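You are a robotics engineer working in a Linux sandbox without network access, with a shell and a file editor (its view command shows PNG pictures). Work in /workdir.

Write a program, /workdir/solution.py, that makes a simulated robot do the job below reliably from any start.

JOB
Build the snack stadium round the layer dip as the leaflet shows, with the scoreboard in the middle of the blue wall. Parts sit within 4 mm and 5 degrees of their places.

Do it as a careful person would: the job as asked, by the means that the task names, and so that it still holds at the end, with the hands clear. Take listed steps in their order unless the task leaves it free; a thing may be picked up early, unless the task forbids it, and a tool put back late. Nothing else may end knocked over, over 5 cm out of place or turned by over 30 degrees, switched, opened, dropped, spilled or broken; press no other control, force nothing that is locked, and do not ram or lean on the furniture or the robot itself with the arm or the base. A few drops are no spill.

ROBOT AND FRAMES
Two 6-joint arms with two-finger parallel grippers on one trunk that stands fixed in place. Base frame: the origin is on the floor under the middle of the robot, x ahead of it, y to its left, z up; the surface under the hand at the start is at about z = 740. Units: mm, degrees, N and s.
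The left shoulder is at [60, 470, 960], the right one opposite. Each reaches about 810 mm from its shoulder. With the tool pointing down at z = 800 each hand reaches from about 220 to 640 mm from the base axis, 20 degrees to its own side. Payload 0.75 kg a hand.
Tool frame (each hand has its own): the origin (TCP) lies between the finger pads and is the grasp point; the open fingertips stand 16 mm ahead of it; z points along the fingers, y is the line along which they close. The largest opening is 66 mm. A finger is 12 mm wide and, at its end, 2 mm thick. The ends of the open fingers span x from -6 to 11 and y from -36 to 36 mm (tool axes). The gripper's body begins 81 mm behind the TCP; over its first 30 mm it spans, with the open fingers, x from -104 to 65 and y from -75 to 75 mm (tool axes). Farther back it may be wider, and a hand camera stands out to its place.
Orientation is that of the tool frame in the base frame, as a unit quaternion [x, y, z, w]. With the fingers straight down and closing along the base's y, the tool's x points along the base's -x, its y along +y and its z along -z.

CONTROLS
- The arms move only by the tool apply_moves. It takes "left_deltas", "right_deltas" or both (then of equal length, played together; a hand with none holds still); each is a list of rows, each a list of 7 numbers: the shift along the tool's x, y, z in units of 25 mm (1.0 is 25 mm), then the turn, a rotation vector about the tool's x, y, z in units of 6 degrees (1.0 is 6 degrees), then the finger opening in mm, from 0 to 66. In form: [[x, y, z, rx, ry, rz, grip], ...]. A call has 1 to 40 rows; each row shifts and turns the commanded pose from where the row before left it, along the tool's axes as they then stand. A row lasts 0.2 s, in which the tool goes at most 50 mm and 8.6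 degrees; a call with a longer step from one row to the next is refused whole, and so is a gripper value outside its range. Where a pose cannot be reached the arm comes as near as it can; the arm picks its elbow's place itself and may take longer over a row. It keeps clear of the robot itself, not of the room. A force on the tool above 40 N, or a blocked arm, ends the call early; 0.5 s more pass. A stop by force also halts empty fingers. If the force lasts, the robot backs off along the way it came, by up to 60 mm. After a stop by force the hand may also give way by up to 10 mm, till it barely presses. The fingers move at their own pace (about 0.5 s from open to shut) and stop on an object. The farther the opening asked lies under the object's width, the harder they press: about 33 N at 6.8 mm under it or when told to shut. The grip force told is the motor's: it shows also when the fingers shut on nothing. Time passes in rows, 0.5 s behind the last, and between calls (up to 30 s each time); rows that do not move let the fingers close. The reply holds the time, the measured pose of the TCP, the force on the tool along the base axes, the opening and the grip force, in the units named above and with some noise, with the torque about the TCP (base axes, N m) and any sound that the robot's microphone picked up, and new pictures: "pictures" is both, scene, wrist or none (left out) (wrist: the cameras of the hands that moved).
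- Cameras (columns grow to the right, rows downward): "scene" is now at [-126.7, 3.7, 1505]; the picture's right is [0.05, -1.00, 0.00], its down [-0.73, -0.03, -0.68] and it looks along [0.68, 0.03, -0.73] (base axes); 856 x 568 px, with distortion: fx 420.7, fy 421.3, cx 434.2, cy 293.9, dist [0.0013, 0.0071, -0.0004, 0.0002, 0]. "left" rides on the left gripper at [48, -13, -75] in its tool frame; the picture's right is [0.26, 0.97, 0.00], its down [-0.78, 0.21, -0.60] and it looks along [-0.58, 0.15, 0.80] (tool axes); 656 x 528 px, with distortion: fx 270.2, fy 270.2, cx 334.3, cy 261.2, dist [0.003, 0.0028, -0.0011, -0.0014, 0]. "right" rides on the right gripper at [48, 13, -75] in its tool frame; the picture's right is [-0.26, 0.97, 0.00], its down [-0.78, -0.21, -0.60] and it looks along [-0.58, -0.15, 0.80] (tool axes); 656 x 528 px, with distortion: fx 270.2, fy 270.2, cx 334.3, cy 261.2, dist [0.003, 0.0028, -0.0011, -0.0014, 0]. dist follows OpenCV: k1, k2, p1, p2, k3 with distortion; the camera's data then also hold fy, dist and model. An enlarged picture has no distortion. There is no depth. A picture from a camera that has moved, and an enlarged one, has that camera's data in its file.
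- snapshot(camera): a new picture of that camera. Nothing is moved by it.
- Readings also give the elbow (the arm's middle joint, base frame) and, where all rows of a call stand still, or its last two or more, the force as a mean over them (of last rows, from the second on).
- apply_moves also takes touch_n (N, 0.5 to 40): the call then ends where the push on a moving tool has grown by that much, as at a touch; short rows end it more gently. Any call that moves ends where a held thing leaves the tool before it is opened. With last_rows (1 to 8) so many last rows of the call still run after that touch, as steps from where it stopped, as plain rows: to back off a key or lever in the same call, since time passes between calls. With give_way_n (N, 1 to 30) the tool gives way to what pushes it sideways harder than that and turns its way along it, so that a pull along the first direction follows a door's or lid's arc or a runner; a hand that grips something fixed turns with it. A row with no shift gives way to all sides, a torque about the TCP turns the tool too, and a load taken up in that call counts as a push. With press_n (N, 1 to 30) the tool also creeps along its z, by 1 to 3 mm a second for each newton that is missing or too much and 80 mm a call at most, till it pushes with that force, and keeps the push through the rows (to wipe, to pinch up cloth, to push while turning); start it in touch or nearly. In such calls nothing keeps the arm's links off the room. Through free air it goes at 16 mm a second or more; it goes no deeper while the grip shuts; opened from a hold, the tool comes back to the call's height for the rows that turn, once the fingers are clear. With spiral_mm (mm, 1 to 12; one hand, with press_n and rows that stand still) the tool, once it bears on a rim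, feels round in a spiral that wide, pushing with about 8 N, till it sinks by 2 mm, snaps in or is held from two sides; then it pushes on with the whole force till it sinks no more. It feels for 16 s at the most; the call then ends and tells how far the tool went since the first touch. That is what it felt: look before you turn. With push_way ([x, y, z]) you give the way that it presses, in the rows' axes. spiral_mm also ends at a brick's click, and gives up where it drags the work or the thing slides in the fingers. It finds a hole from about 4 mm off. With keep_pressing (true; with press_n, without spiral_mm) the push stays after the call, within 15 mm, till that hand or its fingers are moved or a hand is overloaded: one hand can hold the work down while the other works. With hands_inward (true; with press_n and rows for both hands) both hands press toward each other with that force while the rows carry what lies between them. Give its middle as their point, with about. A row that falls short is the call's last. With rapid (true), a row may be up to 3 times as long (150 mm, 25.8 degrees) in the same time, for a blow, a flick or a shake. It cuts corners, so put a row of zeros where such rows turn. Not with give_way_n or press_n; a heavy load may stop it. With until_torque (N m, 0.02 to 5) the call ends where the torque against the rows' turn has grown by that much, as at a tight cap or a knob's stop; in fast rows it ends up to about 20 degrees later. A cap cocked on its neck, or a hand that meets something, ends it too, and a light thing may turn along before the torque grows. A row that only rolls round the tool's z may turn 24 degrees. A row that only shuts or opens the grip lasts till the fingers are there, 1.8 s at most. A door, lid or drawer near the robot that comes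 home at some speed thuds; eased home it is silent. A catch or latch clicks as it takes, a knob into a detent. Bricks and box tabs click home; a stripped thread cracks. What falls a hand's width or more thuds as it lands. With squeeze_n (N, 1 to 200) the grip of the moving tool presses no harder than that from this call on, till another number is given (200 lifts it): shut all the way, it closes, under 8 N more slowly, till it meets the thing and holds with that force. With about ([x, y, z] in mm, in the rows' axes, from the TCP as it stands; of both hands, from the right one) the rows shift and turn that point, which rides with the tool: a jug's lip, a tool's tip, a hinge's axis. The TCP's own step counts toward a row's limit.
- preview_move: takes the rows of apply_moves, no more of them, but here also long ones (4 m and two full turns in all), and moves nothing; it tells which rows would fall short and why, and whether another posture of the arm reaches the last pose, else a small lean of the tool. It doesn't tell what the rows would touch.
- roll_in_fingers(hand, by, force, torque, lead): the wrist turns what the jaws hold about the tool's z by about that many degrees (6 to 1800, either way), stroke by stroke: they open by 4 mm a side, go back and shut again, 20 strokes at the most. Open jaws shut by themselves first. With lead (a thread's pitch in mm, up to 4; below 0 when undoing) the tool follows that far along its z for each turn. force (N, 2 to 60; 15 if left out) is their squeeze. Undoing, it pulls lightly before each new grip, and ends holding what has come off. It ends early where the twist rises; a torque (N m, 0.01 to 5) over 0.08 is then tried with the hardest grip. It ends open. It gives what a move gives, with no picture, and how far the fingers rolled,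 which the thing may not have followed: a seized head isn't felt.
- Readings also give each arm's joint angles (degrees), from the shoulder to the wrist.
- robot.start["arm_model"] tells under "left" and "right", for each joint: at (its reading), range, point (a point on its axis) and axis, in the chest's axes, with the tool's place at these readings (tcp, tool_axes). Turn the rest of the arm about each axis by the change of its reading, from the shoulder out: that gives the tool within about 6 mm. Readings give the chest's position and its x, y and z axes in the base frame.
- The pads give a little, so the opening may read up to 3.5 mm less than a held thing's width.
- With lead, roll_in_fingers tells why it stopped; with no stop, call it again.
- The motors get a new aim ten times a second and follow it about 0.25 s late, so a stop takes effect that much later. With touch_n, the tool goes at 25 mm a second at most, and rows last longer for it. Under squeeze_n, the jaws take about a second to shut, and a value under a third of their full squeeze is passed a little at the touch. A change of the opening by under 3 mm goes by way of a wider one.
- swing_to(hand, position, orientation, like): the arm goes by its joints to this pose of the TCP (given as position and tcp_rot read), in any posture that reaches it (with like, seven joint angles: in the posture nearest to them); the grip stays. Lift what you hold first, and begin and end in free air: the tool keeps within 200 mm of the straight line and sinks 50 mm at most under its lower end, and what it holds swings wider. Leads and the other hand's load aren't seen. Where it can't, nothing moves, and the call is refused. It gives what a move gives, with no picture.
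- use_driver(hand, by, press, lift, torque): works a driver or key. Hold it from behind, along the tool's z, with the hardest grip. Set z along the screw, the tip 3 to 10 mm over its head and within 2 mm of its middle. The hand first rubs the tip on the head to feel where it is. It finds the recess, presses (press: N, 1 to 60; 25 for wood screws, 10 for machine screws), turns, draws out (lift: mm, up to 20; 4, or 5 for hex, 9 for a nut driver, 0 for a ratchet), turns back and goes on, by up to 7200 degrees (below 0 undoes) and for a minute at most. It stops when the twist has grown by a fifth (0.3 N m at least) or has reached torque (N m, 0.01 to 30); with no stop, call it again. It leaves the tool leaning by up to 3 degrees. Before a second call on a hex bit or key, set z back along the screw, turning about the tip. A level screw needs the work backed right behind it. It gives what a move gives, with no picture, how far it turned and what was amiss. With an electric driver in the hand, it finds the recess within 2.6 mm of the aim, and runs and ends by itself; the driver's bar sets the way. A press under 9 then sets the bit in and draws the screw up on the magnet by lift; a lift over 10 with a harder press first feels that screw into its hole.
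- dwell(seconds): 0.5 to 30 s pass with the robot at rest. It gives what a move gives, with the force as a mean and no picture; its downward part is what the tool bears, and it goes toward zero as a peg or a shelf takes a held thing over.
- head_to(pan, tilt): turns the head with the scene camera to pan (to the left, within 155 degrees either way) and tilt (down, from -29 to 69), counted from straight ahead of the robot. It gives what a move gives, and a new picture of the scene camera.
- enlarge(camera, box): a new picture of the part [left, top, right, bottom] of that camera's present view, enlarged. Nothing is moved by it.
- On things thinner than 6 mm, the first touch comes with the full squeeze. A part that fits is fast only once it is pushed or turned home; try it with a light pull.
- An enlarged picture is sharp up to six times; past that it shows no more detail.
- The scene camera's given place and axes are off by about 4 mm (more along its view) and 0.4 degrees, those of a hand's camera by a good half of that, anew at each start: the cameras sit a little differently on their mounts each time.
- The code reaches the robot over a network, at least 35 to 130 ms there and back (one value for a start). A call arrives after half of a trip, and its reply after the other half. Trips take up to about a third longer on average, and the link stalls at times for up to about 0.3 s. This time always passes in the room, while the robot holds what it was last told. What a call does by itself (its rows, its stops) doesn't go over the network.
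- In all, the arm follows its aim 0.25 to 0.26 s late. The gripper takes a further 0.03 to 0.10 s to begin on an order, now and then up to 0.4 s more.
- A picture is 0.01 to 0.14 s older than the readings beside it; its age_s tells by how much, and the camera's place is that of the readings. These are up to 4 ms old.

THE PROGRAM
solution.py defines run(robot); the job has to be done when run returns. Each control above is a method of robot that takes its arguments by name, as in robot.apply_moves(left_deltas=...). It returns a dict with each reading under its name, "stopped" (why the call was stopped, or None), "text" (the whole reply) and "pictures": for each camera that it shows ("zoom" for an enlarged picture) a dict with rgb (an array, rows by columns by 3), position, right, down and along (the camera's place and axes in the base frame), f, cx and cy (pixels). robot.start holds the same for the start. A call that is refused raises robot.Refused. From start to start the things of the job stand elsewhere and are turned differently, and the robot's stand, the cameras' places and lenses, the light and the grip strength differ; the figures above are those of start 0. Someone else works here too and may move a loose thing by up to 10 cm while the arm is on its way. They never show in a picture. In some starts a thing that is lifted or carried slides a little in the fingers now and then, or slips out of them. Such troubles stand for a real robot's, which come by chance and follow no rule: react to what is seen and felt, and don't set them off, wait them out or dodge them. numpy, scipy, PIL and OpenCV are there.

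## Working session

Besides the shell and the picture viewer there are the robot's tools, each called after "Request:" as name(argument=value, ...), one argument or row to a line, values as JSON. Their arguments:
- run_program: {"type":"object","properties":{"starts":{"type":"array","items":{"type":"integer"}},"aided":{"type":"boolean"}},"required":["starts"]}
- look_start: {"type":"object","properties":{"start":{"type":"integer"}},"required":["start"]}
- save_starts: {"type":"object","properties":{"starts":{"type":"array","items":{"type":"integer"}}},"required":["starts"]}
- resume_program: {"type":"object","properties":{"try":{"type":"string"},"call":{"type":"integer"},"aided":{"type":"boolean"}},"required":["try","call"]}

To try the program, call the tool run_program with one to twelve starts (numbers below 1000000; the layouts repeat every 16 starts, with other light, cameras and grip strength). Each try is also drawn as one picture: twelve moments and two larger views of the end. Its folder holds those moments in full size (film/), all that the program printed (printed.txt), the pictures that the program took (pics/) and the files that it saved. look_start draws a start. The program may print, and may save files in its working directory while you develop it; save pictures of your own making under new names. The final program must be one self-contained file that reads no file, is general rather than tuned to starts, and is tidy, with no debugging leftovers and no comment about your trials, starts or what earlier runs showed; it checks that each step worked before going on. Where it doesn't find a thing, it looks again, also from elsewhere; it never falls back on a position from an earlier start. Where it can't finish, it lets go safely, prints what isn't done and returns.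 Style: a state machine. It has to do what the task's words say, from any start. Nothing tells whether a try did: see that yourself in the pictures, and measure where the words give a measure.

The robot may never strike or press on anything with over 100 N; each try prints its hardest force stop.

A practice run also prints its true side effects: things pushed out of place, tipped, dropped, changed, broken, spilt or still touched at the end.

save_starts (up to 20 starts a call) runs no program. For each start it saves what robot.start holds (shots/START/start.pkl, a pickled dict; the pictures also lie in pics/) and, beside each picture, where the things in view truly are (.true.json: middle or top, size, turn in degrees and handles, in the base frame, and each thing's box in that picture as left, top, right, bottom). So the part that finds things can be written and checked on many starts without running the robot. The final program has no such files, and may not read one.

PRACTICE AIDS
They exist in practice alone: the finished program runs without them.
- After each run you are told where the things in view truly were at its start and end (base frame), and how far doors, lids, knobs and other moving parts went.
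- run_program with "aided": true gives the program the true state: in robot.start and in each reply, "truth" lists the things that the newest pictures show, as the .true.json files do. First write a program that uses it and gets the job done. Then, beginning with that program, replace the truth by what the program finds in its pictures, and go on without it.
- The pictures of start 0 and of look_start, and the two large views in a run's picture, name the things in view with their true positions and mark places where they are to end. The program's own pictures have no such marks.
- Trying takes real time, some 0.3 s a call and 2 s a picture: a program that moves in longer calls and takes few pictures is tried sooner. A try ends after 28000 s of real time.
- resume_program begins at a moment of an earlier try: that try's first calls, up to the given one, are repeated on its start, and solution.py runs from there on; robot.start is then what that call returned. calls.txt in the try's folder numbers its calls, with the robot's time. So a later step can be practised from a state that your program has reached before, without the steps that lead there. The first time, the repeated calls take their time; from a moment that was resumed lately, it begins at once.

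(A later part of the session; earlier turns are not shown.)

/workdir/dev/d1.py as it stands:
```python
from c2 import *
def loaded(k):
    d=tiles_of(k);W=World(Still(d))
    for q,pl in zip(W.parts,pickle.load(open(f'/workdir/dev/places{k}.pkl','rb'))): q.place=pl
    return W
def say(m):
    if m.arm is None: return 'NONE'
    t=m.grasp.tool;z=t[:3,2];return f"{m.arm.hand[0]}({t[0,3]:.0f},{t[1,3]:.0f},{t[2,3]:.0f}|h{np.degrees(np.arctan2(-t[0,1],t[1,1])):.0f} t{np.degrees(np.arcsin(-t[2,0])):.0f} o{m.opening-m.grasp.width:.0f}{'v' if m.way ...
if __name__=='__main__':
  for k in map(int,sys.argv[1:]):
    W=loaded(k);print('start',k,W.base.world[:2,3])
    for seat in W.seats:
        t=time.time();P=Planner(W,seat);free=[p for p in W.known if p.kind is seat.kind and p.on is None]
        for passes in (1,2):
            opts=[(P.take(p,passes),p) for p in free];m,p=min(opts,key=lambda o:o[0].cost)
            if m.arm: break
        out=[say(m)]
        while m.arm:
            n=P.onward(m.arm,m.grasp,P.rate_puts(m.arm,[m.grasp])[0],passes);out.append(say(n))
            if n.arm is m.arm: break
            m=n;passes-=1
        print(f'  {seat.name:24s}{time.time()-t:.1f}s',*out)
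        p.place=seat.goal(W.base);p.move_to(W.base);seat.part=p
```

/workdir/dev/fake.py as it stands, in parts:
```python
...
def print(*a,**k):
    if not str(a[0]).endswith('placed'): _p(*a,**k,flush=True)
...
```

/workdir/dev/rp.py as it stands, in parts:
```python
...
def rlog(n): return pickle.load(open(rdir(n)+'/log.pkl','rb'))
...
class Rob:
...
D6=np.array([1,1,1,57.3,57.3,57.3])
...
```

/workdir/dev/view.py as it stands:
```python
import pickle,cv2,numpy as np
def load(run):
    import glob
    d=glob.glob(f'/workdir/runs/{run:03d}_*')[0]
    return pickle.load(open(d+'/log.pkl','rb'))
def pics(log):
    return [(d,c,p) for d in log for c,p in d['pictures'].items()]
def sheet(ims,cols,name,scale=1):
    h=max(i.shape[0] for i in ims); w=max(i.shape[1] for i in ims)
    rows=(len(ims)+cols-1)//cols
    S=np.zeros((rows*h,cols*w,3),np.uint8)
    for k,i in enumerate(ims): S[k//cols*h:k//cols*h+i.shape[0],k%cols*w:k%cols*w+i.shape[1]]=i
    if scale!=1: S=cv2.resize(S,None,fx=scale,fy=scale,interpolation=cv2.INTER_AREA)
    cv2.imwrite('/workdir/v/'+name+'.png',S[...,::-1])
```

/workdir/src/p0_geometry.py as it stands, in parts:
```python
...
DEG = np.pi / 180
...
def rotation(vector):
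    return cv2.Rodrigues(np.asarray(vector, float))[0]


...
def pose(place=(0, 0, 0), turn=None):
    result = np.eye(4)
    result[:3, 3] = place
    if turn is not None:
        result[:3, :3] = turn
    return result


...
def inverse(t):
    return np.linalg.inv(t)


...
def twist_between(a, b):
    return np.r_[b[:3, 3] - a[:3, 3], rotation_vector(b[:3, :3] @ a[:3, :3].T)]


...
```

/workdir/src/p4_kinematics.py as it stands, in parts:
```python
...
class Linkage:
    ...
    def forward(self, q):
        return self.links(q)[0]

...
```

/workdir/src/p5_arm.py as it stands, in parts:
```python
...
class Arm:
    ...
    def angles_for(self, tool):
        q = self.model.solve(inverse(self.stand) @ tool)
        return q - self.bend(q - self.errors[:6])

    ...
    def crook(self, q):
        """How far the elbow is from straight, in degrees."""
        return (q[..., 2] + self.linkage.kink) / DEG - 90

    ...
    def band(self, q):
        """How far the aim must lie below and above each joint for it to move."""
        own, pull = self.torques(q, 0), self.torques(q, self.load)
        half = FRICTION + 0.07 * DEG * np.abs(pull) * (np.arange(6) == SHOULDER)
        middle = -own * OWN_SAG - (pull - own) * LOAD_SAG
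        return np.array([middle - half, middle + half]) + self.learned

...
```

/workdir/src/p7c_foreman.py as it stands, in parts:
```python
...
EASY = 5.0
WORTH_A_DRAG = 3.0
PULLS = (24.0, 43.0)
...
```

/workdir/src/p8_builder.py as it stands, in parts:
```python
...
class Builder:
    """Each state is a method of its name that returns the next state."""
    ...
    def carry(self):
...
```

```bash
cd /workdir/dev; export OMP_NUM_THREADS=1; sed -i 's/^WORTH_A_DRAG = 3.0/WORTH_A_DRAG = 6.0/' ../src/p7c*.py; cat lib.py | head -20; (nohup python3 fk.py 4 11 6 8 9 10 12 13 > o1 2>&1 &) ; (nohup python3 fk.py 14 15 5 7 0 1 2 3 > o2 2>&1 &); cd ..; grep -n -B14 -A3 "do not get round" runs/021_start17/log.txt | cut -c1-190 | head -70
```

```text
import glob,pickle,sys,time,json
for _f in sorted(glob.glob('/workdir/src/p*.py')):
    exec(compile(open(_f).read(),_f,'exec'))
from view import load,pics,sheet
np.set_printoptions(precision=2,suppress=True,linewidth=200)
def draw(pic,sights,scale=1,crop=None):
    im=cv2.resize(pic.rgb,None,fx=scale,fy=scale,interpolation=cv2.INTER_CUBIC)
    hid=cv2.resize((pic.clear_to<1e4).astype(np.uint8),None,fx=scale,fy=scale,interpolation=cv2.INTER_NEAREST)
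    cs,_=cv2.findContours((hid>0).astype(np.uint8),cv2.RETR_LIST,cv2.CHAIN_APPROX_SIMPLE); cv2.drawContours(im,cs,-1,(0,120,255),1)
    for s in sights:
        if s.picture is not pic or not s.count: continue
        sup=getattr(s,'support',np.zeros(s.count))
        if len(sup)!=s.count: sup=np.zeros(s.count)
        for p,w in zip(s.pixels,sup):
            q=((p+0.5)*scale-0.5)*16
            cv2.circle(im,(int(q[0]),int(q[1])),18,(0,255,0) if w>0.5 else (255,0,255),-1,cv2.LINE_AA,4)
    if crop is not None: im=im[int(crop[1]*scale):int(crop[3]*scale),int(crop[0]*scale):int(crop[2]*scale)]
    return im
def faces(sights,solids=(),fixed=(),sig=1.0,verbose=True):
    """joint LSQ of face offsets and frames"""
596-ERRAND corner post[666. 146.]->near right corner post cpu5 l(0,0,74|h-90 t30 o16z)4.8
597-  APPROACH call 661 t986 real 2789
598-      l n27 miss [-1.2  0.4 -2.   0.  -0.   0.1] F [4.3, -1.4, 3.8] 
599-    L132 x1 0.3s corner po 0.94x260/0.85x260 [-0.5 -0.1 -0.  -0.1  0.1 -0.2] | l[ 0.6  0.2 -0.6]w42.2c[-0.  0. -0.] 
600-  GRASP call 665 t998 real 2804
601-      l n6 miss [-0.4  1.3 -1.9  0.2  0.3  0.2] F [-20.5, 9.7, 0.7] 
602-    L133 x1 0.3s corner po 0.93x260/0.83x260 [ 0.3  0.1 -0.  -0.  -0.1 -0.1] | l[ 0.8 -0.1 -0.2]w42.2c[-0.1  0.  -0.1] 
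603-      l n3 miss [-0.9  0.4 -2.3  0.1  0.1  0. ] F [18.5, -8.4, -5.6] 
604-      l n3 miss [-1.1 -0.4 -1.5  0.   0.2 -0.2] F [-20.9, 9.4, 0.5] 
605-      l n9 miss [-1.8  3.4 -2.   0.1 -0.1 -0. ] F [-23.1, 11.9, 2.1] 
606-      l n4 miss [-3.9  3.7 -6.9  0.7  0.7  0.1] F [-21.8, 11.5, 3.1] 
607-      l n4 miss [-4.8  2.6 -7.5  0.6  1.2  0.1] F [-23.7, 11.0, 3.1] 
608-      l n4 miss [-3.5  1.8 -7.5  0.2  0.9  0.2] F [-23.4, 11.2, 1.6] 
609-      l n4 miss [ -5.    2.9 -10.2   0.8   1.   -0.2] F [9.4, -4.8, 1.0] 
610:>>> GRASP: the fingers do not get round the corner post
611-  RECOVER call 675 t1010 real 2819
612-      l n9 miss [-2.5  1.6 -5.9  0.2  0.5  0.1] F [20.6, -10.4, -5.4] 
613-      l n23 miss [-2.3  2.   0.9 -0.4  1.   0.1] F [10.2, 6.0, 4.4] 
--
617-ERRAND corner post[666. 146.]->near right corner post cpu3 l(0,0,74|h-90 t30 o16z)7.8
618-  APPROACH call 685 t1020 real 2844
619-      l n22 miss [-4.9 -3.8 -5.9  0.3  1.  -0.1] F [2.1, -0.6, 4.5] 
620-    L134 x1 0.1s corner po 0.91x260/0.83x260 [-0.4 -0.1  0.1 -0.1  0.1  0.1] | l[ 0.8  0.2 -0.8]w42.2c[-0.  0. -0.] 
621-  GRASP call 689 t1030 real 2857
622-      l n6 miss [-0.6  1.3 -3.6  0.4  0.5 -0. ] F [-18.7, 9.3, 1.8] 
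623-    L135 x1 0.1s corner po 0.94x260/0.84x260 [ 0.4  0.1 -0.1 -0.  -0.1 -0.3] | l[ 0.4 -0.  -0.2]w42.2c[ 0.  0. -0.] 
624-      l n4 miss [-1.9  1.3 -3.7  0.3  0.5  0.4] F [23.5, -11.5, -5.6] 
625-      l n4 miss [-3.1  0.4 -3.5  0.2  0.6 -0.3] F [-17.9, 10.3, 0.1] 
626-      l n9 miss [-2.6  3.4  0.3  0.3  0.2 -0.1] F [-21.4, 10.2, 2.9] 
627-      l n4 miss [-3.4  3.4 -4.8  0.5  0.9 -0. ] F [-23.4, 11.6, 2.2] 
628-      l n4 miss [-2.3  2.7 -6.6  0.3  0.7 -0. ] F [-23.4, 10.5, 2.9] 
629-      l n4 miss [-2.4  2.8 -3.7  0.3  0.7  0. ] F [0.9, -0.1, -6.2] 
630-      l n4 miss [-2.1  3.  -7.2  0.3  0.4  0.2] F [7.7, -3.4, 1.3] 
631:>>> GRASP: the fingers do not get round the corner post
632-  RECOVER call 699 t1044 real 2873
633-      l n9 miss [-3.  -0.6 -3.1  0.1  0.6 -0.2] F [18.8, -9.2, -5.2] 
634-      l n22 miss [-2.2  0.3  3.2 -0.2  0.8 -0.3] F [9.9, 5.0, 4.4] 
--
638-ERRAND corner post[667. 146.]->aside cpu4 l(0,0,74|h90 t-30 o16z)3.5
639-  APPROACH call 709 t1053 real 2897
640-      l n26 miss [-4.5  0.6 -6.6  0.1  0.7  0.2] F [1.8, -1.1, 4.8] 
641-    L136 x1 0.2s corner po 0.91x249/0.85x260 [-0.5 -0.1  0.2 -0.  -0.   0. ] | l[ 1.1 -0.1 -1.3]w42.2c[ 0.2 -0.1  0. ] 
642-  GRASP call 713 t1065 real 2911
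643-      l n6 miss [-2.4  3.6 -6.5  0.3  0.9  0.6] F [-19.3, 10.1, 1.3] 
644-    L137 x1 0.5s corner po 0.89x213/0.85x260 [ 0.2  0.  -0.  -0.2  0.3  0.1] | l[1.  0.4 0.1]w42.2c[ 0.2 -0.1 -0. ] 
645-      l n4 miss [-2.4  1.2 -5.4  0.3  0.8 -0. ] F [-16.3, 7.6, 0.0] 
646-      l n4 miss [-1.2 -0.3  3.  -0.1 -0.   0.1] F [24.5, -11.5, -3.5] 
647-      l n10 miss [-3.4  3.1 -6.  -0.1  0.5  0.3] F [-22.4, 11.5, 2.6] 
648-      l n4 miss [-4.4  2.4 -7.8  0.5  1.   0.2] F [-23.2, 10.8, 2.5] 
649-      l n4 miss [-5.9  2.  -9.8  0.5  1.5  0. ] F [-20.2, 9.6, 3.3] 
650-      l n5 miss [ -7.1   3.3 -16.3   0.7   1.5   0.1] F [0.9, 0.2, -0.5] 
651-      l n5 miss [-6.6  3.1 -9.4  0.6  1.   0.1] F [-19.7, 8.8, 3.3] 
652:>>> GRASP: the fingers do not get round the corner post
653-  RECOVER call 723 t1079 real 2927
654-      l n9 miss [-4.5 -0.1 -6.5  0.5  0.9 -0.3] F [18.1, -9.0, -5.7] 
655-      l n27 miss [-2.9 -1.   2.4 -0.4  1.   0.4] F [8.4, 5.0, 4.4] 
```

```bash
cd /workdir/dev; export OMP_NUM_THREADS=1; cat > t.py <<'E'
from rp import *
import sys
for s,a,b in ((17,660,678),(17,712,725),(26,855,863)):
    L=rlog(f'021_start{s}');B=Builder(Rob(L['start']));W=B.world
    for c,st,h,aims,q0,q,load,t,F,le in L['sends']:
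        A=W.arms[h=='right']
        if a<=c<=b: print(c,st[:5],h[0],'q',(q/DEG).round(1),'aim-q',((aims[-1]-q)/DEG).round(2),'crook %.1f %.1f'%(A.crook(aims[-1]),A.crook(q)),'learn',(le.mean(0)/DEG).round(1)[1:5])
E
python3 t.py; sed -n 1,98p ../src/p4_*.py | grep -n "kink\|limits\|def " ; sed -n 664,672p ../runs/021_start17/calls.txt | cut -c1-250
```

```text
662 APPRO l q [-24.8  48.5  54.8 -13.   48.9  24.6] aim-q [ 0.05  0.36 -1.81 -0.37  0.36  0.11] crook 41.8 43.6 learn [ 0.7 -1.1 -0.2  0.2]
663 APPRO l q [-24.8  48.5  54.8 -13.   48.9  24.6] aim-q [ 0.05  0.35 -1.83 -0.37  0.36  0.11] crook 41.8 43.6 learn [ 0.8 -1.2 -0.1  0.5]
666 GRASP l q [-25.2  54.5  48.1 -12.8  50.1  23.9] aim-q [-0.26  0.13 -1.92 -0.26  0.23  0.34] crook 34.9 36.9 learn [ 0.8 -1.2 -0.1  0.5]
669 GRASP l q [-25.2  54.1  48.9 -13.2  49.5  24.5] aim-q [-0.17 -1.68 -1.71 -0.43  0.37  0.23] crook 36.0 37.7 learn [ 0.8 -1.2 -0.1  0.4]
670 GRASP l q [-25.2  54.2  48.5 -13.4  49.9  24.7] aim-q [ 0.07  0.1  -1.98 -0.22  0.2   0.02] crook 35.3 37.3 learn [ 0.8 -1.2 -0.1  0.4]
671 GRASP l q [-25.7  62.1  39.9 -12.7  50.2  23.7] aim-q [-0.38  1.27 -4.53  0.13  1.79 -0.37] crook 24.1 28.7 learn [ 0.8 -1.2 -0.1  0.4]
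672 GRASP l q [-25.9  62.7  39.4 -12.1  51.   23. ] aim-q [-0.34  1.1  -4.05 -0.26  1.44 -0.15] crook 24.1 28.2 learn [ 1.1 -1.2 -0.1  0.7]
673 GRASP l q [-25.9  63.1  38.5 -12.4  51.9  22.9] aim-q [-0.33  0.67 -3.2  -0.38  0.93 -0.02] crook 24.1 27.3 learn [ 1.1 -1.2 -0.1  1. ]
674 GRASP l q [-25.9  63.1  38.6 -12.6  51.3  23. ] aim-q [-0.34  0.61 -3.24 -0.16  0.85  0.02] crook 24.1 27.4 learn [ 1.2 -1.2 -0.1  1. ]
675 GRASP l q [-25.9  63.1  39.  -12.3  51.4  23.2] aim-q [-0.28  0.61 -3.62 -0.13  1.32 -0.21] crook 24.1 27.7 learn [ 1.2 -1.2 -0.1  1. ]
676 RECOV l q [-25.9  63.1  40.4 -12.4  51.1  23.3] aim-q [-0.24  0.04 -3.14 -0.    1.15 -0.15] crook 26.0 29.2 learn [ 1.2 -1.2 -0.1  1. ]
677 RECOV l q [-25.9  63.1  40.5 -12.4  51.   23.3] aim-q [-0.24  0.05 -3.25 -0.    1.23 -0.15] crook 26.0 29.3 learn [ 1.2 -1.2 -0.1  1. ]
678 RECOV l q [-24.6  48.6  58.2 -13.6  48.7  25.5] aim-q [-0.03 -1.23 -2.23 -0.25  0.92 -0.05] crook 44.7 47.0 learn [ 1.2 -1.2 -0.1  1. ]
714 GRASP l q [ -25.2   53.9   49.7  -12.3   49.3 -156.7] aim-q [-0.31  0.6  -2.94 -0.32  0.87  0.13] crook 35.5 38.5 learn [ 1.  -1.2 -0.2  0.9]
717 GRASP l q [ -25.2   54.4   48.6  -13.1   50.4 -156.3] aim-q [-0.25  0.14 -2.16 -0.41  0.33  0.08] crook 35.2 37.3 learn [ 1.  -1.2 -0.3  0.9]
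718 GRASP l q [ -25.3   53.6   48.9  -13.1   49.9 -156.5] aim-q [-0.18 -1.09 -2.45 -0.41  0.65  0.25] crook 35.2 37.6 learn [ 1.  -1.2 -0.3  0.7]
719 GRASP l q [ -25.8   62.3   39.9  -12.8   50.5 -157.4] aim-q [-0.41  1.41 -4.7   0.22  1.93 -0.35] crook 24.0 28.7 learn [ 1.  -1.2 -0.3  0.7]
720 GRASP l q [ -26.    63.    38.7  -12.2   51.6 -157.9] aim-q [-0.32  0.77 -3.52 -0.1   1.22  0.01] crook 24.0 27.5 learn [ 1.1 -1.2 -0.   1. ]
721 GRASP l q [ -26.    63.2   38.6  -12.4   52.  -157.8] aim-q [-0.18  0.57 -3.4  -0.21  1.03  0.05] crook 24.0 27.4 learn [ 1.1 -1.2 -0.1  1.2]
722 GRASP l q [ -26.    63.2   39.7  -12.4   51.  -157.7] aim-q [-0.17  0.51 -4.5   0.01  1.75 -0.01] crook 24.0 28.5 learn [ 1.1 -1.2 -0.1  1.2]
723 GRASP l q [ -26.    62.3   40.4  -12.3   50.7 -157.6] aim-q [-0.16  1.46 -5.21 -0.03  2.31 -0.08] crook 24.0 29.2 learn [ 1.1 -1.2 -0.1  1.2]
724 RECOV l q [ -26.    62.3   41.7  -12.1   50.4 -157.8] aim-q [-0.25  0.01 -3.01 -0.36  1.35  0.08] crook 27.5 30.5 learn [ 1.1 -1.2 -0.1  1.2]
725 RECOV l q [ -26.    62.3   41.9  -12.1   50.4 -157.8] aim-q [-0.26  0.03 -3.19 -0.36  1.37  0.07] crook 27.5 30.7 learn [ 1.1 -1.2 -0.1  1.2]
855 GRASP r q [68.4 57.8 39.1  2.9 62.5 -7.4] aim-q [ 0.45 -1.32  0.68 -0.29 -0.43  0.54] crook 28.6 27.9 learn [-0.6  1.1 -0.1 -0.5]
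856 GRASP r q [68.4 57.7 38.8  2.7 63.2 -7.3] aim-q [ 0.45 -3.07  1.44 -0.09 -1.11  0.42] crook 29.0 27.6 learn [-0.6  1.1 -0.1 -0.5]
857 GRASP r q [68.5 65.8 29.6  2.8 64.4 -7. ] aim-q [ 0.48 -2.35  2.64  0.01 -1.83  0.15] crook 21.0 18.4 learn [-0.6  1.1 -0.1 -0.5]
858 GRASP r q [68.6 65.  31.1  2.8 63.3 -7.5] aim-q [ 0.46 -3.65  1.82  0.01 -1.23  0.07] crook 21.7 19.9 learn [-0.9  1.2 -0.1 -0.5]
859 GRASP r q [68.6 65.  30.7  2.8 63.5 -6.9] aim-q [ 0.43 -3.8   2.2   0.01 -1.64  0.28] crook 21.7 19.5 learn [-1.1  1.2 -0.1 -0.6]
860 GRASP r q [68.6 64.8 30.2  3.  63.8 -7.6] aim-q [ 0.43 -3.61  2.75 -0.22 -1.87  0.16] crook 21.7 19.0 learn [-1.1  1.2 -0.1 -0.6]
861 GRASP r q [68.6 64.8 30.8  3.  62.8 -7.2] aim-q [ 0.43 -3.58  2.14 -0.44 -1.31  0.47] crook 21.7 19.6 learn [-1.1  1.2 -0.1 -0.9]
862 RECOV r q [68.4 64.7 29.6  3.1 62.9 -7.2] aim-q [ 0.2  -2.98  2.2  -0.17 -1.36  0.32] crook 20.6 18.4 learn [-1.1  1.2 -0.1 -0.8]
863 RECOV r q [68.3 64.7 29.6  3.  62.9 -7.2] aim-q [ 0.22 -2.95  2.22 -0.16 -1.36  0.33] crook 20.6 18.4 learn [-1.1  1.2 -0.1 -0.8]
9:def turn_about(axis, angle):
23:    def __init__(self, start, hand):
34:        self.kink = np.arcsin((elbow - self.shoulder)[2] / self.upper) + model["at"][1] * DEG
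35:        self.limits = np.sort(np.array(model["range"])[JOINTS] * self.sign[:, None]) * DEG
37:    def angles(self, reading):
40:    def links(self, q):
43:        upper = waist @ turn_about(1, q[1] - self.kink)
53:    def forward(self, q):
56:    def jacobian(self, q, at=None):
60:    def solve(self, tool):
71:        return np.stack([waist, self.kink - rise, dip + np.pi / 2 - self.kink + rise,
76:    def read(self, reply, hand):
81:    def refined(self, q, doubt, tool):
89:def tool_turn(heading, tilt=0.0):
94:def row_between(a, b, grip):
664 997.7 s snapshot
665 997.8 s enlarge
666 999.9 s apply_moves
667 999.9 s snapshot
668 1000.0 s enlarge
669 1001.4 s apply_moves
670 1002.5 s apply_moves
671 1004.9 s apply_moves
672 1006.3 s apply_moves
```

```bash
cd /workdir/dev; export OMP_NUM_THREADS=1; cat > t.py <<'E'
from rp import *
import sys
for s,hand in ((17,'left'),(26,'right'),(19,'left'),(23,'left')):
    L=rlog(f'021_start{s}');B=Builder(Rob(L['start']));W=B.world;A=W.arms[hand=='right'];print(s,hand)
    buf=[]
    for c,st,h,aims,q0,q,load,t,F,le in L['sends']:
        if h!=hand: continue
        A.load=load;mid=A.band(q).mean(0)
        r=aims[-1]-q-mid
        # radial offset of the wrist point
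        wa,wq=(carry(A.linkage.forward(x),-A.linkage.hand*Z)-A.linkage.shoulder for x in (aims[-1]-mid,q))
        buf.append((c,np.linalg.norm(wa)-np.linalg.norm(wq),A.crook(aims).min(),st))
    out=[]
    for i in range(0,len(buf),12):
        b=buf[i:i+12];out.append('%d:%.1f(%.0f)'%(b[0][0],np.median([x[1] for x in b]),min(x[2] for x in b)))
    print(' '.join(out))
E
python3 t.py; sed -n 76,98p ../src/p4_*.py; grep -c swing_to ../runs/021_start{17,26,19,23}/calls.txt; cat o1 o2 | cut -c1-220
```

```text
17 left
10:-0.5(54) 47:1.2(28) 64:0.3(20) 84:0.9(35) 106:1.6(33) 185:1.7(43) 265:2.4(47) 289:2.7(93) 315:2.0(70) 388:2.1(83) 412:1.6(78) 439:1.7(20) 469:0.6(19) 492:1.8(37) 504:2.0(37) 522:2.3(37) 543:1.5(32) 620:2.5(77) 644:3.2(37) 666:3.5(24) 686:2.9(24) 702:3.9(24) 724:3.3(27)
26 right
24:-0.5(61) 77:-0.5(35) 122:0.5(32) 141:-1.4(54) 165:-0.3(60) 189:0.3(20) 214:-0.3(24) 238:-0.2(52) 262:-0.5(19) 288:-0.2(21) 313:-0.1(69) 451:-0.5(56) 480:-1.0(105) 507:-1.3(105) 540:-1.1(107) 567:-1.9(107) 597:-2.1(100) 638:-2.8(108) 662:-2.9(79) 732:-3.4(58) 755:-2.8(29) 857:-2.5(21) 879:-2.7(20) 925:-2.7(30) 948:-2.6(95) 972:-1.6(33) 1022:-3.1(35) 1174:-3.2(81) 1202:-2.7(27) 1257:-1.5(21) 1277:-2.7(43) 1297:-2.6(45)
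19 left
10:-0.5(49) 190:0.3(63) 222:0.8(50) 293:0.3(64) 320:-0.3(45) 355:-0.6(20) 416:-0.4(38) 482:0.3(54) 517:0.5(7) 542:0.4(7) 560:-0.1(8) 581:1.2(45) 647:-0.0(36) 673:-0.4(44) 697:0.5(36) 723:-0.4(32) 797:-0.4(66) 819:-1.3(101) 841:0.3(59) 874:0.6(34) 928:-0.1(27) 951:0.3(20)
23 left
10:0.2(64) 54:0.3(19) 75:-0.0(46) 228:0.2(63) 258:0.0(63) 323:-0.3(64) 355:0.7(66) 388:-1.0(19) 477:-0.1(39) 495:-0.7(30) 519:-0.7(32) 582:-2.0(96) 609:-1.8(23) 637:-1.1(39) 658:-1.5(39) 676:-0.6(36) 694:-0.5(21) 724:0.1(25) 746:-1.9(59) 772:-1.4(57) 796:-2.2(42) 822:-1.5(41) 889:-1.2(20) 918:-1.9(29) 936:-2.7(29) 958:-1.5(39) 1025:-1.7(28) 1045:-1.2(45) 1063:-1.7(45) 1081:-1.9(21) 1118:0.6(77)
    def read(self, reply, hand):
        """The joint angles that best agree with all of a reply's rounded readings."""
        tool = pose(reply[hand + "_position"], Rotation.from_quat(reply[hand + "_tcp_rot"]).as_matrix())
        return self.refined(self.angles(reply[hand + "_joint angles"]), 0.04 * DEG, tool)

    def refined(self, q, doubt, tool):
        """Angles near these that agree with a reading of the tool's pose."""
        weight = np.r_[np.full(3, 1 / 0.1), np.full(3, 1 / (0.05 * DEG))]
        rows = np.vstack([self.jacobian(q) * weight[:, None], np.eye(6) / doubt])
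        miss = np.r_[twist_between(self.forward(q), tool) * weight, np.zeros(6)]
        return q + np.linalg.lstsq(rows, miss, rcond=None)[0]


def tool_turn(heading, tilt=0.0):
    """Fingers down, closing across the heading, and swung towards the heading by the tilt."""
    return turn_about(2, np.multiply(heading, DEG)) @ turn_about(1, np.multiply(tilt, -DEG)) @ np.diag([-1.0, 1, -1])


def row_between(a, b, grip):
    step = inverse(a) @ b
    return [*(step[:3, 3] / 25).tolist(), *(rotation_vector(step) / DEG / 6).tolist(), float(grip)]


../runs/021_start17/calls.txt:2
../runs/021_start26/calls.txt:2
../runs/021_start19/calls.txt:2
../runs/021_start23/calls.txt:2
start 4
    71 corner post[292.   9.]->aside [31s] l(0,0,36|h180 t-0 o16v)0.0  [2s] l(0,0,36|h180 t-0 o16v)1.8 (array([280., 175.]), 0) 
   101 base[ 482. -162.]->drag[-43.  -0.  -0.] [0s] r(0,-125,31|h180 t-40 o16v)0.6  
   131 corner post[718. 137.]->aside [2s] l(-1,4,78|h-80 t55 o16v)4.6 pinch [2s] l(0,3,78|h-90 t55 o16v)3.8 (array([415., 350.]), -15) 
   161 dip dish[ 355. -540.]->dip dish [5s] r(72,0,57|h-90 t-0 o16v)0.6  [0s] r(72,0,57|h-90 t-0 o16v)0.3  
   195 blue tray[ 535. -544.]->blue tray [2s] r(0,0,39|h-0 t10 o16v)4.9  [0s] r(0,0,39|h-0 t10 o4v)4.0  
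   224 red tray[ 462. -478.]->red tray [3s] r(0,0,39|h-0 t10 o16z)4.7  [0s] r(0,0,39|h-0 t10 o4v)4.0  
   253 white tray[ 615. -420.]->white tray [2s] r(-15,0,39|h-0 t10 o16v)2.1  [0s] r(-15,0,39|h-0 t10 o10v)1.1  
   286 black tray[ 622. -578.]->black tray [1s] r(15,0,39|h180 t-0 o10v)4.1  [0s] r(15,0,39|h180 t-0 o10v)1.2  start 14
    71 dip dish[ 311. -335.]->dip dish [35s] r(72,0,57|h-90 t-0 o16v)0.6  [0s] r(72,0,57|h-90 t-0 o16v)0.3  
   105 blue tray[ 487. -323.]->blue tray [1s] r(15,0,43|h180 t30 o6z)9.6  [0s] r(15,0,43|h180 t30 o4z)4.5     !! near RELEASE right dip dish hand -0.1 cargo 9.0

   149 red tray[ 423. -342.]->red tray [4s] r(0,0,39|h180 t10 o16z)4.7  [0s] r(0,0,39|h180 t10 o4v)4.0  
   186 white tray[ 556. -280.]->white tray [10s] r(-15,0,33|h180 t-30 o16z)14.0  [0s] l(30,0,39|h180 t40 o16z)13.6  [0s] l(30,0,39|h180 t40 o16v)1.8  
   260 black tray[ 567. -420.]->black tray [1s] r(-15,0,39|h-0 t10 o16z)2.0  [0s] r(-15,0,39|h-0 t10 o10v)1.1  
```

```bash
cd /workdir/dev; export OMP_NUM_THREADS=1; cat > t.py <<'E'
from rp import *
import sys
for s,hand in ((17,'left'),(26,'right')):
  L=rlog(f'021_start{s}');B=Builder(Rob(L['start']));W=B.world;A=W.arms[hand=='right'];print(s,hand)
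  A.aim=A.angles_for(A.parked);T0=A.linkage.forward(A.aim);R=[]
  for c,st,h,aims,q0,q,load,t,F,le in L['sends']:
        if h!=hand: continue
        rows=np.array(A.rows(list(aims)));A.aim=aims[-1];A.load=load;R.append((c,rows,aims[-1],q,A.band(q).mean(0)))
  print('rows',sum(len(r[1]) for r in R))
  def series(f):
    T=T0.copy();buf=[]
    for c,rows,aim,q,mid in R:
        for r in f(rows): T=T@pose(r[:3]*25,rotation(r[3:6]*6*DEG))
        wa,wq=(carry(x,-A.linkage.hand*Z)-A.linkage.shoulder for x in (A.linkage.forward(aim),T))
        buf.append(np.linalg.norm(wa)-np.linalg.norm(wq))
    return ' '.join('%.1f'%np.median(buf[i:i+24]) for i in range(0,len(buf),24))
  obs=[np.linalg.norm(carry(A.linkage.forward(aim-mid),-A.linkage.hand*Z)-A.linkage.shoulder)-np.linalg.norm(carry(A.linkage.forward(q),-A.linkage.hand*Z)-A.linkage.shoulder) for c,rows,aim,q,mid in R]
  print('obs ',' '.join('%.1f'%np.median(obs[i:i+24]) for i in range(0,len(obs),24)))
  for d in (2,3,4,9): print('rnd',d,series(lambda r:r.round(d)))
  # full offset in tool frame
  tw=np.array([twist_between(np.eye(4),inverse(A.linkage.forward(aim-mid))@A.linkage.forward(q))*D6 for c,rows,aim,q,mid in R])
  tb=np.array([twist_between(A.linkage.forward(aim-mid),A.linkage.forward(q))*D6 for c,rows,aim,q,mid in R])
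  for i in range(0,len(obs),36): print(R[i][0],'base',np.median(tb[i:i+36],0).round(1),'tool',np.median(tw[i:i+36],0).round(1))
E
python3 t.py
```

```text
17 left
rows 2136
obs  0.9 0.8 1.7 2.6 2.1 1.6 1.4 2.1 2.3 3.4 3.2 3.3
rnd 2 0.0 2.2 1.2 0.4 1.1 0.6 -1.5 0.3 -0.7 1.2 2.1 1.9
rnd 3 -0.0 -0.2 -0.0 0.1 -0.1 -0.1 -0.4 -0.6 -0.7 -0.7 -0.7 -0.8
rnd 4 -0.0 -0.0 0.0 0.0 0.0 0.0 0.0 0.0 0.0 -0.0 -0.0 -0.0
rnd 9 -0.0 -0.0 0.0 0.0 0.0 0.0 0.0 0.0 0.0 0.0 0.0 0.0
10 base [ 0.3  0.5  6.1 -0.  -0.4 -0. ] tool [ 0.8 -0.2 -5.6  0.   0.1  0.1]
84 base [ 0.   2.2  9.5 -0.3 -0.4  0.1] tool [-4.8  0.2 -6.3 -0.3 -0.3  0.2]
265 base [-1.   2.2  5.4 -0.2 -0.1 -0.1] tool [-1.5  1.8 -5.4  0.2 -0.1 -0. ]
388 base [-0.1  2.   6.7 -0.3 -0.2 -0.1] tool [-2.5  1.8 -6.3  0.3 -0.2  0. ]
469 base [-0.9  2.6  4.9  0.1 -0.3  0. ] tool [ 1.8 -0.2 -5.3 -0.2  0.1  0. ]
522 base [-1.3  2.5  4.   0.1 -0.2  0.2] tool [-2.  -1.6 -3.2 -0.   0.2 -0.2]
644 base [-1.2  4.1  6.5  0.  -0.4  0.3] tool [-1.6  1.9 -7.3 -0.4 -0.3 -0.2]
702 base [-0.8  4.4  5.2  0.1 -0.5  0.5] tool [ 0.7 -1.6 -6.2  0.5  0.3 -0.3]
26 right
rows 2974
obs  -0.5 -0.4 -0.1 -0.2 -0.5 -0.1 -1.3 -1.6 -2.8 -3.0 -2.5 -2.7 -2.6 -3.2 -1.7 -2.7
rnd 2 -1.4 0.6 -2.2 -2.3 -1.8 -2.7 -7.0 -9.1 -10.8 -10.5 -9.6 -9.9 -11.2 -9.7 -15.3 -8.1
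rnd 3 -0.1 -0.1 0.1 0.2 0.4 0.6 0.7 0.7 0.8 0.7 0.6 0.3 0.2 0.2 0.4 0.1
rnd 4 -0.0 -0.0 -0.0 -0.0 0.0 0.0 0.0 0.0 0.0 0.0 0.0 0.0 0.0 -0.0 0.0 -0.1
rnd 9 -0.0 -0.0 -0.0 -0.0 -0.0 -0.0 -0.0 -0.0 -0.0 -0.0 -0.0 -0.0 -0.0 -0.0 -0.0 -0.0
24 base [ 0.7 -0.2  6.2  0.2 -0.4  0. ] tool [-2.4 -0.6 -3.9  0.1  0.1 -0.1]
141 base [ 1.4  0.8  7.6  0.2 -0.6  0.1] tool [-0.8  0.4 -7.6 -0.  -0.5 -0.1]
214 base [ 0.3  1.5  7.8  0.  -0.5  0.1] tool [-3.4  0.1 -6.6  0.5 -0.  -0.1]
288 base [ 0.   1.1  6.9 -0.1 -0.2  0.1] tool [-0.2  0.9 -4.2 -0.4 -0.  -0.1]
480 base [ 0.9  0.9  2.1 -0.2 -0.2 -0. ] tool [-2.2  1.  -0.1  0.2 -0.2 -0.1]
567 base [ 2.6  1.3  1.1 -0.4 -0.2  0. ] tool [-2.4  1.3  1.9  0.2 -0.2 -0.2]
662 base [ 4.2  1.3  4.9  0.2 -0.4 -0. ] tool [-4.2  1.5 -3.  -0.  -0.4  0. ]
857 base [ 4.4  1.9 -0.3  0.   0.  -0. ] tool [-2.9 -2.2  0.6 -0.  -0.   0.1]
948 base [ 3.1  0.9  3.4  0.1 -0.1 -0. ] tool [-0.7 -0.7 -3.5  0.1 -0.1 -0. ]
1174 base [ 3.9  0.   2.9  0.   0.  -0.2] tool [-1.6 -3.4 -1.3  0.1  0.1  0.2]
1277 base [ 4.2 -0.3  5.   0.1 -0.5 -0.1] tool [-3.5 -4.2 -4.   0.4 -0.1 -0.2]
```

```bash
cd /workdir; for s in 18 23 25 26; do echo "== $s"; grep -B9 -A12 "does not sit" runs/021_start$s/log.txt | grep -E "ERR|>>>|ERRAND|CHOOSE" | sed -E 's/\|[^|]*ERR/ ERR/; s/ +/ /g' | cut -c1-250; done
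```

```text
== 18
 L94 x3 1.2s goal post 0.78x51/0.00x1/0.83x47 [ 1.8 0.9 -1.8 -0.9 2.9 -0.2] | base 0.77x47/0.99x52/0.23x19 [ 0.1 -0.1 0. 0. 0. -0.1] ERR[-2.8 -5.5 7.2 -3.2 1.1 0.6] h-4.4 a6.67
 L95 x3 1.2s goal post 0.94x52/0.00x0/0.93x54 [ 0.9 9.5 -1.6 -6.5 -1.6 2.9] | base 0.93x62/1.00x51/0.91x14 [-0. 0.1 0. 0. 0. 0.1] ERR[-0. -2.9 4.2 1.8 5.7 -0. ] h-7.0 a2.10
 L96 x1 0.7s goal post 0.83x245/0.94x89 [-0.2 1.2 0.1 0.1 0.2 4.5] | base 0.95x163/0.88x81 [ 0.1 -0. 0. 0. 0. -0. ] ERR[-0.2 1.2 0.1 0.1 0.2 4.5] 
>>> RELEASE: the goal post does not sit in its place
 CHOOSE call 501 t1119 real 2819
ERRAND goal post[455. 13.]->left goal post cpu8 l(0,25,82|h90 t30 o16z)4.0
 L228 x3 1.0s white wal 0.86x81/0.90x135 [ 0.2 0.2 -0.1 -0.1 0.2 -0. ] | base 0.95x18/0.99x75 [0.1 0.1 0. 0. 0. 0. ] | corner po 0.00x0/0.93x260 [ 0.2 -0.2 -0. -0.2 -0.1 -0.3] | corner po 0.00x0/0.78x97 [-0.5 0. -0. 0.1 0.1 -1.1] ERR[ 2.8 0.1 38.2 0.
 L229 x1 0.6s white wal 0.91x81/0.88x123 [ 0.4 0.1 0.2 -0.1 0.2 0. ] | base 0.98x20/0.99x73 [ 0. -0.1 0. 0. 0. -0. ] | corner po 0.00x0/0.93x260 [ 0.2 -0.1 -0. -0.2 -0.1 0.2] | corner po 0.00x0/0.81x165 [ 0.1 0.3 0. -0.2 -0.4 -0.2] ERR[ 2.3 0.3 17.3 
 L230 x3 1.2s white wal 0.88x78/0.85x91 [ 0.3 -0.8 -0.6 0.8 0.6 -0.2] | base 0.94x18/0.98x72 [ 0.2 -0.1 0. 0. 0. -0. ] | corner po 0.88x3/0.94x260 [-0.2 -0.1 0.1 -0.2 -0.4 0.4] | corner po 0.00x0/0.77x207 [ 0.3 0. -0. -0.2 -0.7 0.4] ERR[ 1. 0.1 2.9 0
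 L231 x3 1.9s white wal 0.97x180/0.72x132 [ 0. -0.2 3.6 -0.7 -0.5 -0.3] | base 0.91x57/0.98x71 [-0.1 -0.2 0. 0. 0. -0. ] | corner po 0.00x0/0.92x260 [-0.1 0.1 -0.1 0.1 0.1 -0.2] | corner po 0.71x163/0.89x43 [-0.4 0.1 0. -0.1 0.4 2. ] ERR[ 0.2 -0.1 3.
>>> RELEASE: the white wall does not sit in its place
 CHOOSE call 1138 t2216 real 4742
ERRAND white wall[ 444. -240.]->right white wall cpu3 r(0,0,58|h180 t10 o16z)1.0
== 23
 L197 x1 0.2s scoreboar 0.82x107/0.97x180 [ 0.1 0.1 -0.1 -0.3 0.1 -0.2] | base 0.00x0/0.99x32 [-0.4 -0.1 0. 0. 0. 0. ] | blue wall 0.57x47/0.93x159 [ 0. -0.1 -0.1 0.7 -0.3 -0.5] ERR[-1. -1.1 7.5 1.6 0.1 0.7] h-6.1 a2.78
 L198 x1 0.4s scoreboar 0.84x106/0.96x178 [ 0.2 0.3 -0.1 -0.4 0.2 -0.2] | base 0.00x0/0.99x31 [ 0.5 0.1 0. 0. 0. -0. ] | blue wall 0.51x58/0.94x135 [ 0. 0.1 -0.1 -0.5 -0.3 -0.5] ERR[-3.5 -1.3 3.4 -0.4 0.5 1.2] h-10.2 a4.07
 L199 x1 0.3s scoreboar 0.76x203/0.90x253 [3.6 1.8 0.7 0.3 0.1 0.9] | base 0.64x11/0.96x35 [-0.9 -0.2 0. 0. 0. 0.1] | blue wall 0.67x36/0.97x196 [ 0.1 0.7 -0.2 0.1 -0.2 -0.3] ERR[-3.6 -1.3 0.7 -0.3 -0.1 1.2] 
>>> RELEASE: the scoreboard does not sit in its place
 CHOOSE call 966 t1996 real 4338
ERRAND scoreboard[555. -5.]->scoreboard cpu1 r(0,0,47|h-0 t50 o16z)1.8
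== 25
 L215 x1 0.4s white wal 0.90x65/0.88x68 [-0.4 0. 0.2 -0. -0.3 -0. ] | base 0.00x0/0.99x95 [ 0.1 -0. 0. 0. 0. 0. ] | corner po 0.00x0/0.91x260 [ 0.7 -2. -0.3 1.1 -0.4 0.1] | corner po 0.00x0/0.00x0 [0. 0. 0. 0. 0. 0.] ERR[-3.8 -1.4 14.6 -0.2 0.3 0.4] 
 L216 x1 0.4s white wal 0.92x65/0.89x58 [ 1.9 0.7 -0.8 -0.7 2.5 0.2] | base 0.00x0/0.99x86 [ 0.1 -0.1 0. 0. 0. -0. ] | corner po 0.00x0/0.90x260 [ 0.5 -0.8 -0.1 0.5 0. -0.2] | corner po 0.00x0/0.00x0 [0. 0. 0. 0. 0. 0.] ERR[-4.6 0.1 5.5 -0.7 -1.6 0.1
 L217 x3 0.7s white wal 0.90x63/0.63x49 [ 1.8 0.3 -1.4 -0.3 2.3 -0. ] | base 0.00x0/0.98x96 [-0. -0. 0. 0. 0. -0.] | corner po 0.00x0/0.82x260 [-0.2 -0.5 -0.2 -0.1 1.3 0.4] | corner po 0.00x0/0.00x0 [0. 0. 0. 0. 0. 0.] ERR[-4.8 -0.1 1.1 -0.1 -1.2 -0.
 L218 x1 0.4s white wal 0.98x134/0.68x131 [-0.1 0.1 0.7 -0. 0.2 -0.6] | base 0.99x39/0.98x96 [ 0. 0. 0. 0. 0. -0.] | corner po 0.00x0/0.82x260 [-0.1 -0.2 -0.1 -0. 0.4 -0.5] | corner po 0.82x157/0.00x0 [ 0.7 0.3 0.1 -0.2 0.3 0.1] ERR[ 0.1 -0.8 0.7 -0.
>>> RELEASE: the white wall does not sit in its place
 CHOOSE call 1118 t2216 real 4702
ERRAND white wall[498. 307.]->right white wall cpu14 l(40,0,50|h-0 t-20 o16z)13.4
== 26
 L261 x1 0.2s scoreboar 0.73x150/0.90x176 [-0.3 0.1 -0.2 0. -0.4 0. ] | base 0.99x1/0.93x38 [-0. 0. 0. 0. 0. -0.] | blue wall 0.68x22/0.97x209 [-0. 0.2 0. 2.1 -0.1 -0.1] ERR[ 3. 1.4 9. -1. 0.9 -0.5] h-4.2 a2.59
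 L262 x1 0.2s scoreboar 0.80x161/0.86x171 [ 0.2 -0. 0. 0.1 0.2 0. ] | base 1.00x8/0.93x39 [ 0. -0. 0. 0. 0. -0.] | blue wall 0.68x29/0.97x192 [-0. 0.2 -0. -1. 0.2 0.3] ERR[ 4. 1.8 0.2 0.5 -0.1 -0.7] h-13.6 a5.17
 L263 x1 0.2s scoreboar 0.83x204/0.85x240 [3.3 1.5 1.1 0.2 0.5 0.7] | base 0.80x17/0.92x37 [ 0.7 -0. 0. 0. 0. 0. ] | blue wall 0.63x39/0.98x214 [-0. -0.1 -0.1 -0.8 -0. 0. ] ERR[3.4 0.7 1.1 0.2 0.5 0.7] 
>>> RELEASE: the scoreboard does not sit in its place
```

```bash
cd /workdir; ls runs/021_start18 | grep -v "^L[0-9]"; ls runs/021_start18/film | head -30; cat runs/021_start18/printed.txt | tail -5; cat dev/vl.py; cat dev/ov.sh; dev/ov.sh 021_start18 | cut -c1-200 | head -40
```

```text
calls.txt
film
film.png
log.pkl
log.txt
pics
printed.txt
solution.py
00_0s.png
01_74s.png
02_163s.png
03_290s.png
04_432s.png
05_623s.png
06_961s.png
07_1345s.png
08_1659s.png
09_1940s.png
10_2388s.png
11_2653s.png
[121 L19] GRASP: the dip dish does not show where it should be
[491 L96] RELEASE: the goal post does not sit in its place
[1128 L231] RELEASE: the white wall does not sit in its place
[1331 L275] GRASP: the fingers do not get round the pennant
seats 18 calls 1402 real 5568
import cv2,sys,glob,numpy as np
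d=glob.glob(f'/workdir/runs/{sys.argv[1]}*')[0];s=float(sys.argv[2])
ims=[cv2.imread(f'{d}/L{int(n):03d}.jpg') for n in sys.argv[3:]]
w=max(i.shape[1] for i in ims);im=np.vstack([np.pad(i,((0,0),(0,w-i.shape[1]),(0,0))) for i in ims])
cv2.imwrite('/workdir/v/a.jpg',cv2.resize(im,None,fx=s,fy=s,interpolation=cv2.INTER_AREA))
#!/bin/bash
for d in "$@"; do echo "== $d"; awk '/^ERRAND/{printf "\n%s %s %s: ",$2,$3,$4} /^  (PECK|PUSH|BACK_OFF|RELEASE|MEET|SET_DOWN|DRAG|RECOVER)/{printf "%s%s ",substr($1,1,4),($1=="PECK"?"("last")":"")} /^    L/{last=$NF} / n0 S/{printf "."; last=$NF}' /workdir/runs/$d/log.txt | sed -E 's/\[[^]]*\]//; s/ cpu[0-9]+//'; echo; done
== 021_start18

base->drag: DRAG 
corner post->aside: SET_ 
scoreboard->aside: SET_ 
dip dish[ 345.: RECO 
dip dish[ 345.: 
dip dish[ 345.: 
dip dish[ 346.: .PECK(a0.61) PUSH RELE 
blue tray[ 554.: ....PECK(a0.30) PUSH RELE 
red tray[ 465.: PECK(a0.72) PUSH RELE 
white tray[ 620.: .............PECK(a0.93) BACK ....PECK(a0.54) PUSH RELE 
black tray[ 630.: ..PECK(a0.48) PUSH RELE 
goal post->left: ...............PECK(a0.49) BACK ..........PECK(a0.42) BACK ........PECK(a0.56) BACK PECK(a0.04) PUSH RELE RECO 
goal post->left: ....PECK(a0.38) PUSH RELE 
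goal post->right: MEET .......PECK(a0.72) BACK ..PECK(a0.37) PUSH RELE 
corner post->far: ......PECK(a0.44) PUSH RELE 
corner post->far: .........PECK(a0.19) PUSH RELE 
corner post->near: .......PECK(a0.79) PUSH RELE 
corner post->aside: SET_ 
corner post->near: .........PECK(a0.55) BACK ........PECK(a0.31) PUSH RELE 
blue wall->blue: MEET ..PECK(a0.51) PUSH RELE 
red wall->red: ....PECK(a0.60) PUSH RELE 
white wall->left: ..PECK(a0.64) BACK ....PECK(a0.59) BACK .PECK(a0.50) PUSH RELE 
white wall->right: MEET ......PECK(a0.61) PUSH RELE RECO 
white wall[ 444.: ...PECK(a0.23) PUSH RELE 
scoreboard->aside: SET_ 
scoreboard->scoreboard: ..PECK(a0.72) PUSH RELE 
pennant->left pennant: ..PECK(a0.09) PUSH RELE 
pennant->right pennant: MEET RECO MEET ....PECK(a0.53) PUSH RELE 
```

```bash
cd /workdir; python3 dev/vl.py 021_start18 0.7 92 93 94 95 96; awk '/L88 /,/L96 /' runs/021_start18/log.txt | sed -E 's/\| base.*ERR/ ERR/; s/ +/ /g' | cut -c1-200
```

```text
 L88 x1 0.2s goal post 0.94x65/0.00x0/0.94x66 [-0.3 0.2 -0.4 -0.1 -0.5 0.3] ERR[ 0.9 2.2 18.4 1.3 1.2 0. ] h6.7 a1.42
 ALIGN call 449 t1049 real 2666
 l n5 miss [-0.1 -0.6 0.6 0. -0. -0.2] F [13.8, -19.1, -4.4] h9.3 a0.78
 l n0 S s-.18 e.31 R-.06 P-.18 T.16 h9.4 a1.03
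 l n0 S s-.07 e.08 r-.16 P.09 T-.20 h9.6 a0.98
 l n0 S s-.07 R-.21 P.04 T.07 h10.5 a1.17
 l n0 S s-.06 R.03 p-.13 t-.15 h11.5 a0.60
 L89 x1 0.3s goal post 0.97x63/0.00x0/0.97x64 [-0.1 -0.1 -0.3 0.2 -0.2 0.1] ERR[ 3.5 2.8 23.6 1.1 -1.3 -0. ] h11.8 a0.92
 l n0 S s-.11 e-.51 r-.37 P.41 t.26 h15.1 a0.67
 l n2 miss [ 1.1 -0.3 -0.5 -0.2 -0.4 0. ] F [1.3, -1.6, 5.0] h8.6 a2.50
 l n0 S s.24 e.07 R.12 P-.11 T.01 h5.1 a0.48
 l n2 miss [-0.9 -0.1 -2.4 0.1 0.3 0. ] F [3.1, -4.0, -7.1] h6.2 a0.99
 l n0 S s-.45 e.09 R-.00 p-.29 t-.09 h11.0 a1.33
 l n0 S s-.13 e.20 r-.07 P-.13 t-.09 h11.0 a0.41
 L90 x1 0.4s goal post 0.97x62/0.00x0/0.95x63 [-0.2 0. 0.2 -0. -0. -0.2] ERR[ 3.1 2.4 22.7 0.9 -1.3 0.4] h11.0 a0.56
 PECK call 466 t1078 real 2714
 l n2 miss [ 1.4 -4.1 7. -0.7 -0.5 -0.4] F [-9.9, 13.4, 9.7] h1.1 a4.98
 L91 x1 0.3s goal post 0.94x62/0.00x0/0.97x62 [ 0.3 3.4 -0.6 -2.3 0.2 1.1] ERR[ 0.8 -0. 13.8 0.2 1.8 -0.2] h2.1 a0.59
 BACK_OFF call 470 t1082 real 2724
 l n2 miss [ 0.1 1.4 -3. 0.3 0.4 0.1] F [8.8, -13.1, -5.6] h5.8 a2.39
 L92 x1 0.6s goal post 0.96x62/0.00x0/0.97x63 [ 0. -0.6 -0.1 0.4 0. -0.2] ERR[ 1.2 0.7 16.9 0.2 1.2 0. ] h5.0 a1.44
 ALIGN call 474 t1085 real 2734
 l n5 miss [ 0.6 0.2 0.1 -0.1 0.4 0.2] F [13.8, -19.3, -5.1] h8.6 a0.24
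 L93 x1 0.4s goal post 0.95x62/0.00x0/0.97x63 [-0.1 0. 0.1 -0. -0.1 0.1] ERR[ 3. 1.6 20.4 0.4 -0.8 0.1] h8.5 a0.04
 PECK call 478 t1089 real 2745
 l n2 miss [ 1.3 -2.2 7.6 -1. -0.6 -0.1] F [-5.8, 6.9, 12.7] h1.8 a2.09
 L94 x3 1.2s goal post 0.78x51/0.00x1/0.83x47 [ 1.8 0.9 -1.8 -0.9 2.9 -0.2] ERR[-2.8 -5.5 7.2 -3.2 1.1 0.6] h-4.4 a6.67
 PUSH call 482 t1092 real 2758
 l n6 miss [-2.5 -4.6 8. -1. -0.2 0.1] F [7.5, -14.5, 0.9] h-5.7 a10.89
 L95 x3 1.2s goal post 0.94x52/0.00x0/0.93x54 [ 0.9 9.5 -1.6 -6.5 -1.6 2.9] ERR[-0. -2.9 4.2 1.8 5.7 -0. ] h-7.0 a2.10
 RELEASE call 486 t1098 real 2773
 l n9 miss [-0.1 -0.4 2. -0.1 0.1 -0.1] F [1.2, -1.8, -7.7] 
 L96 x1 0.7s goal post 0.83x245/0.94x89 [-0.2 1.2 0.1 0.1 0.2 4.5] ERR[-0.2 1.2 0.1 0.1 0.2 4.5] 
```

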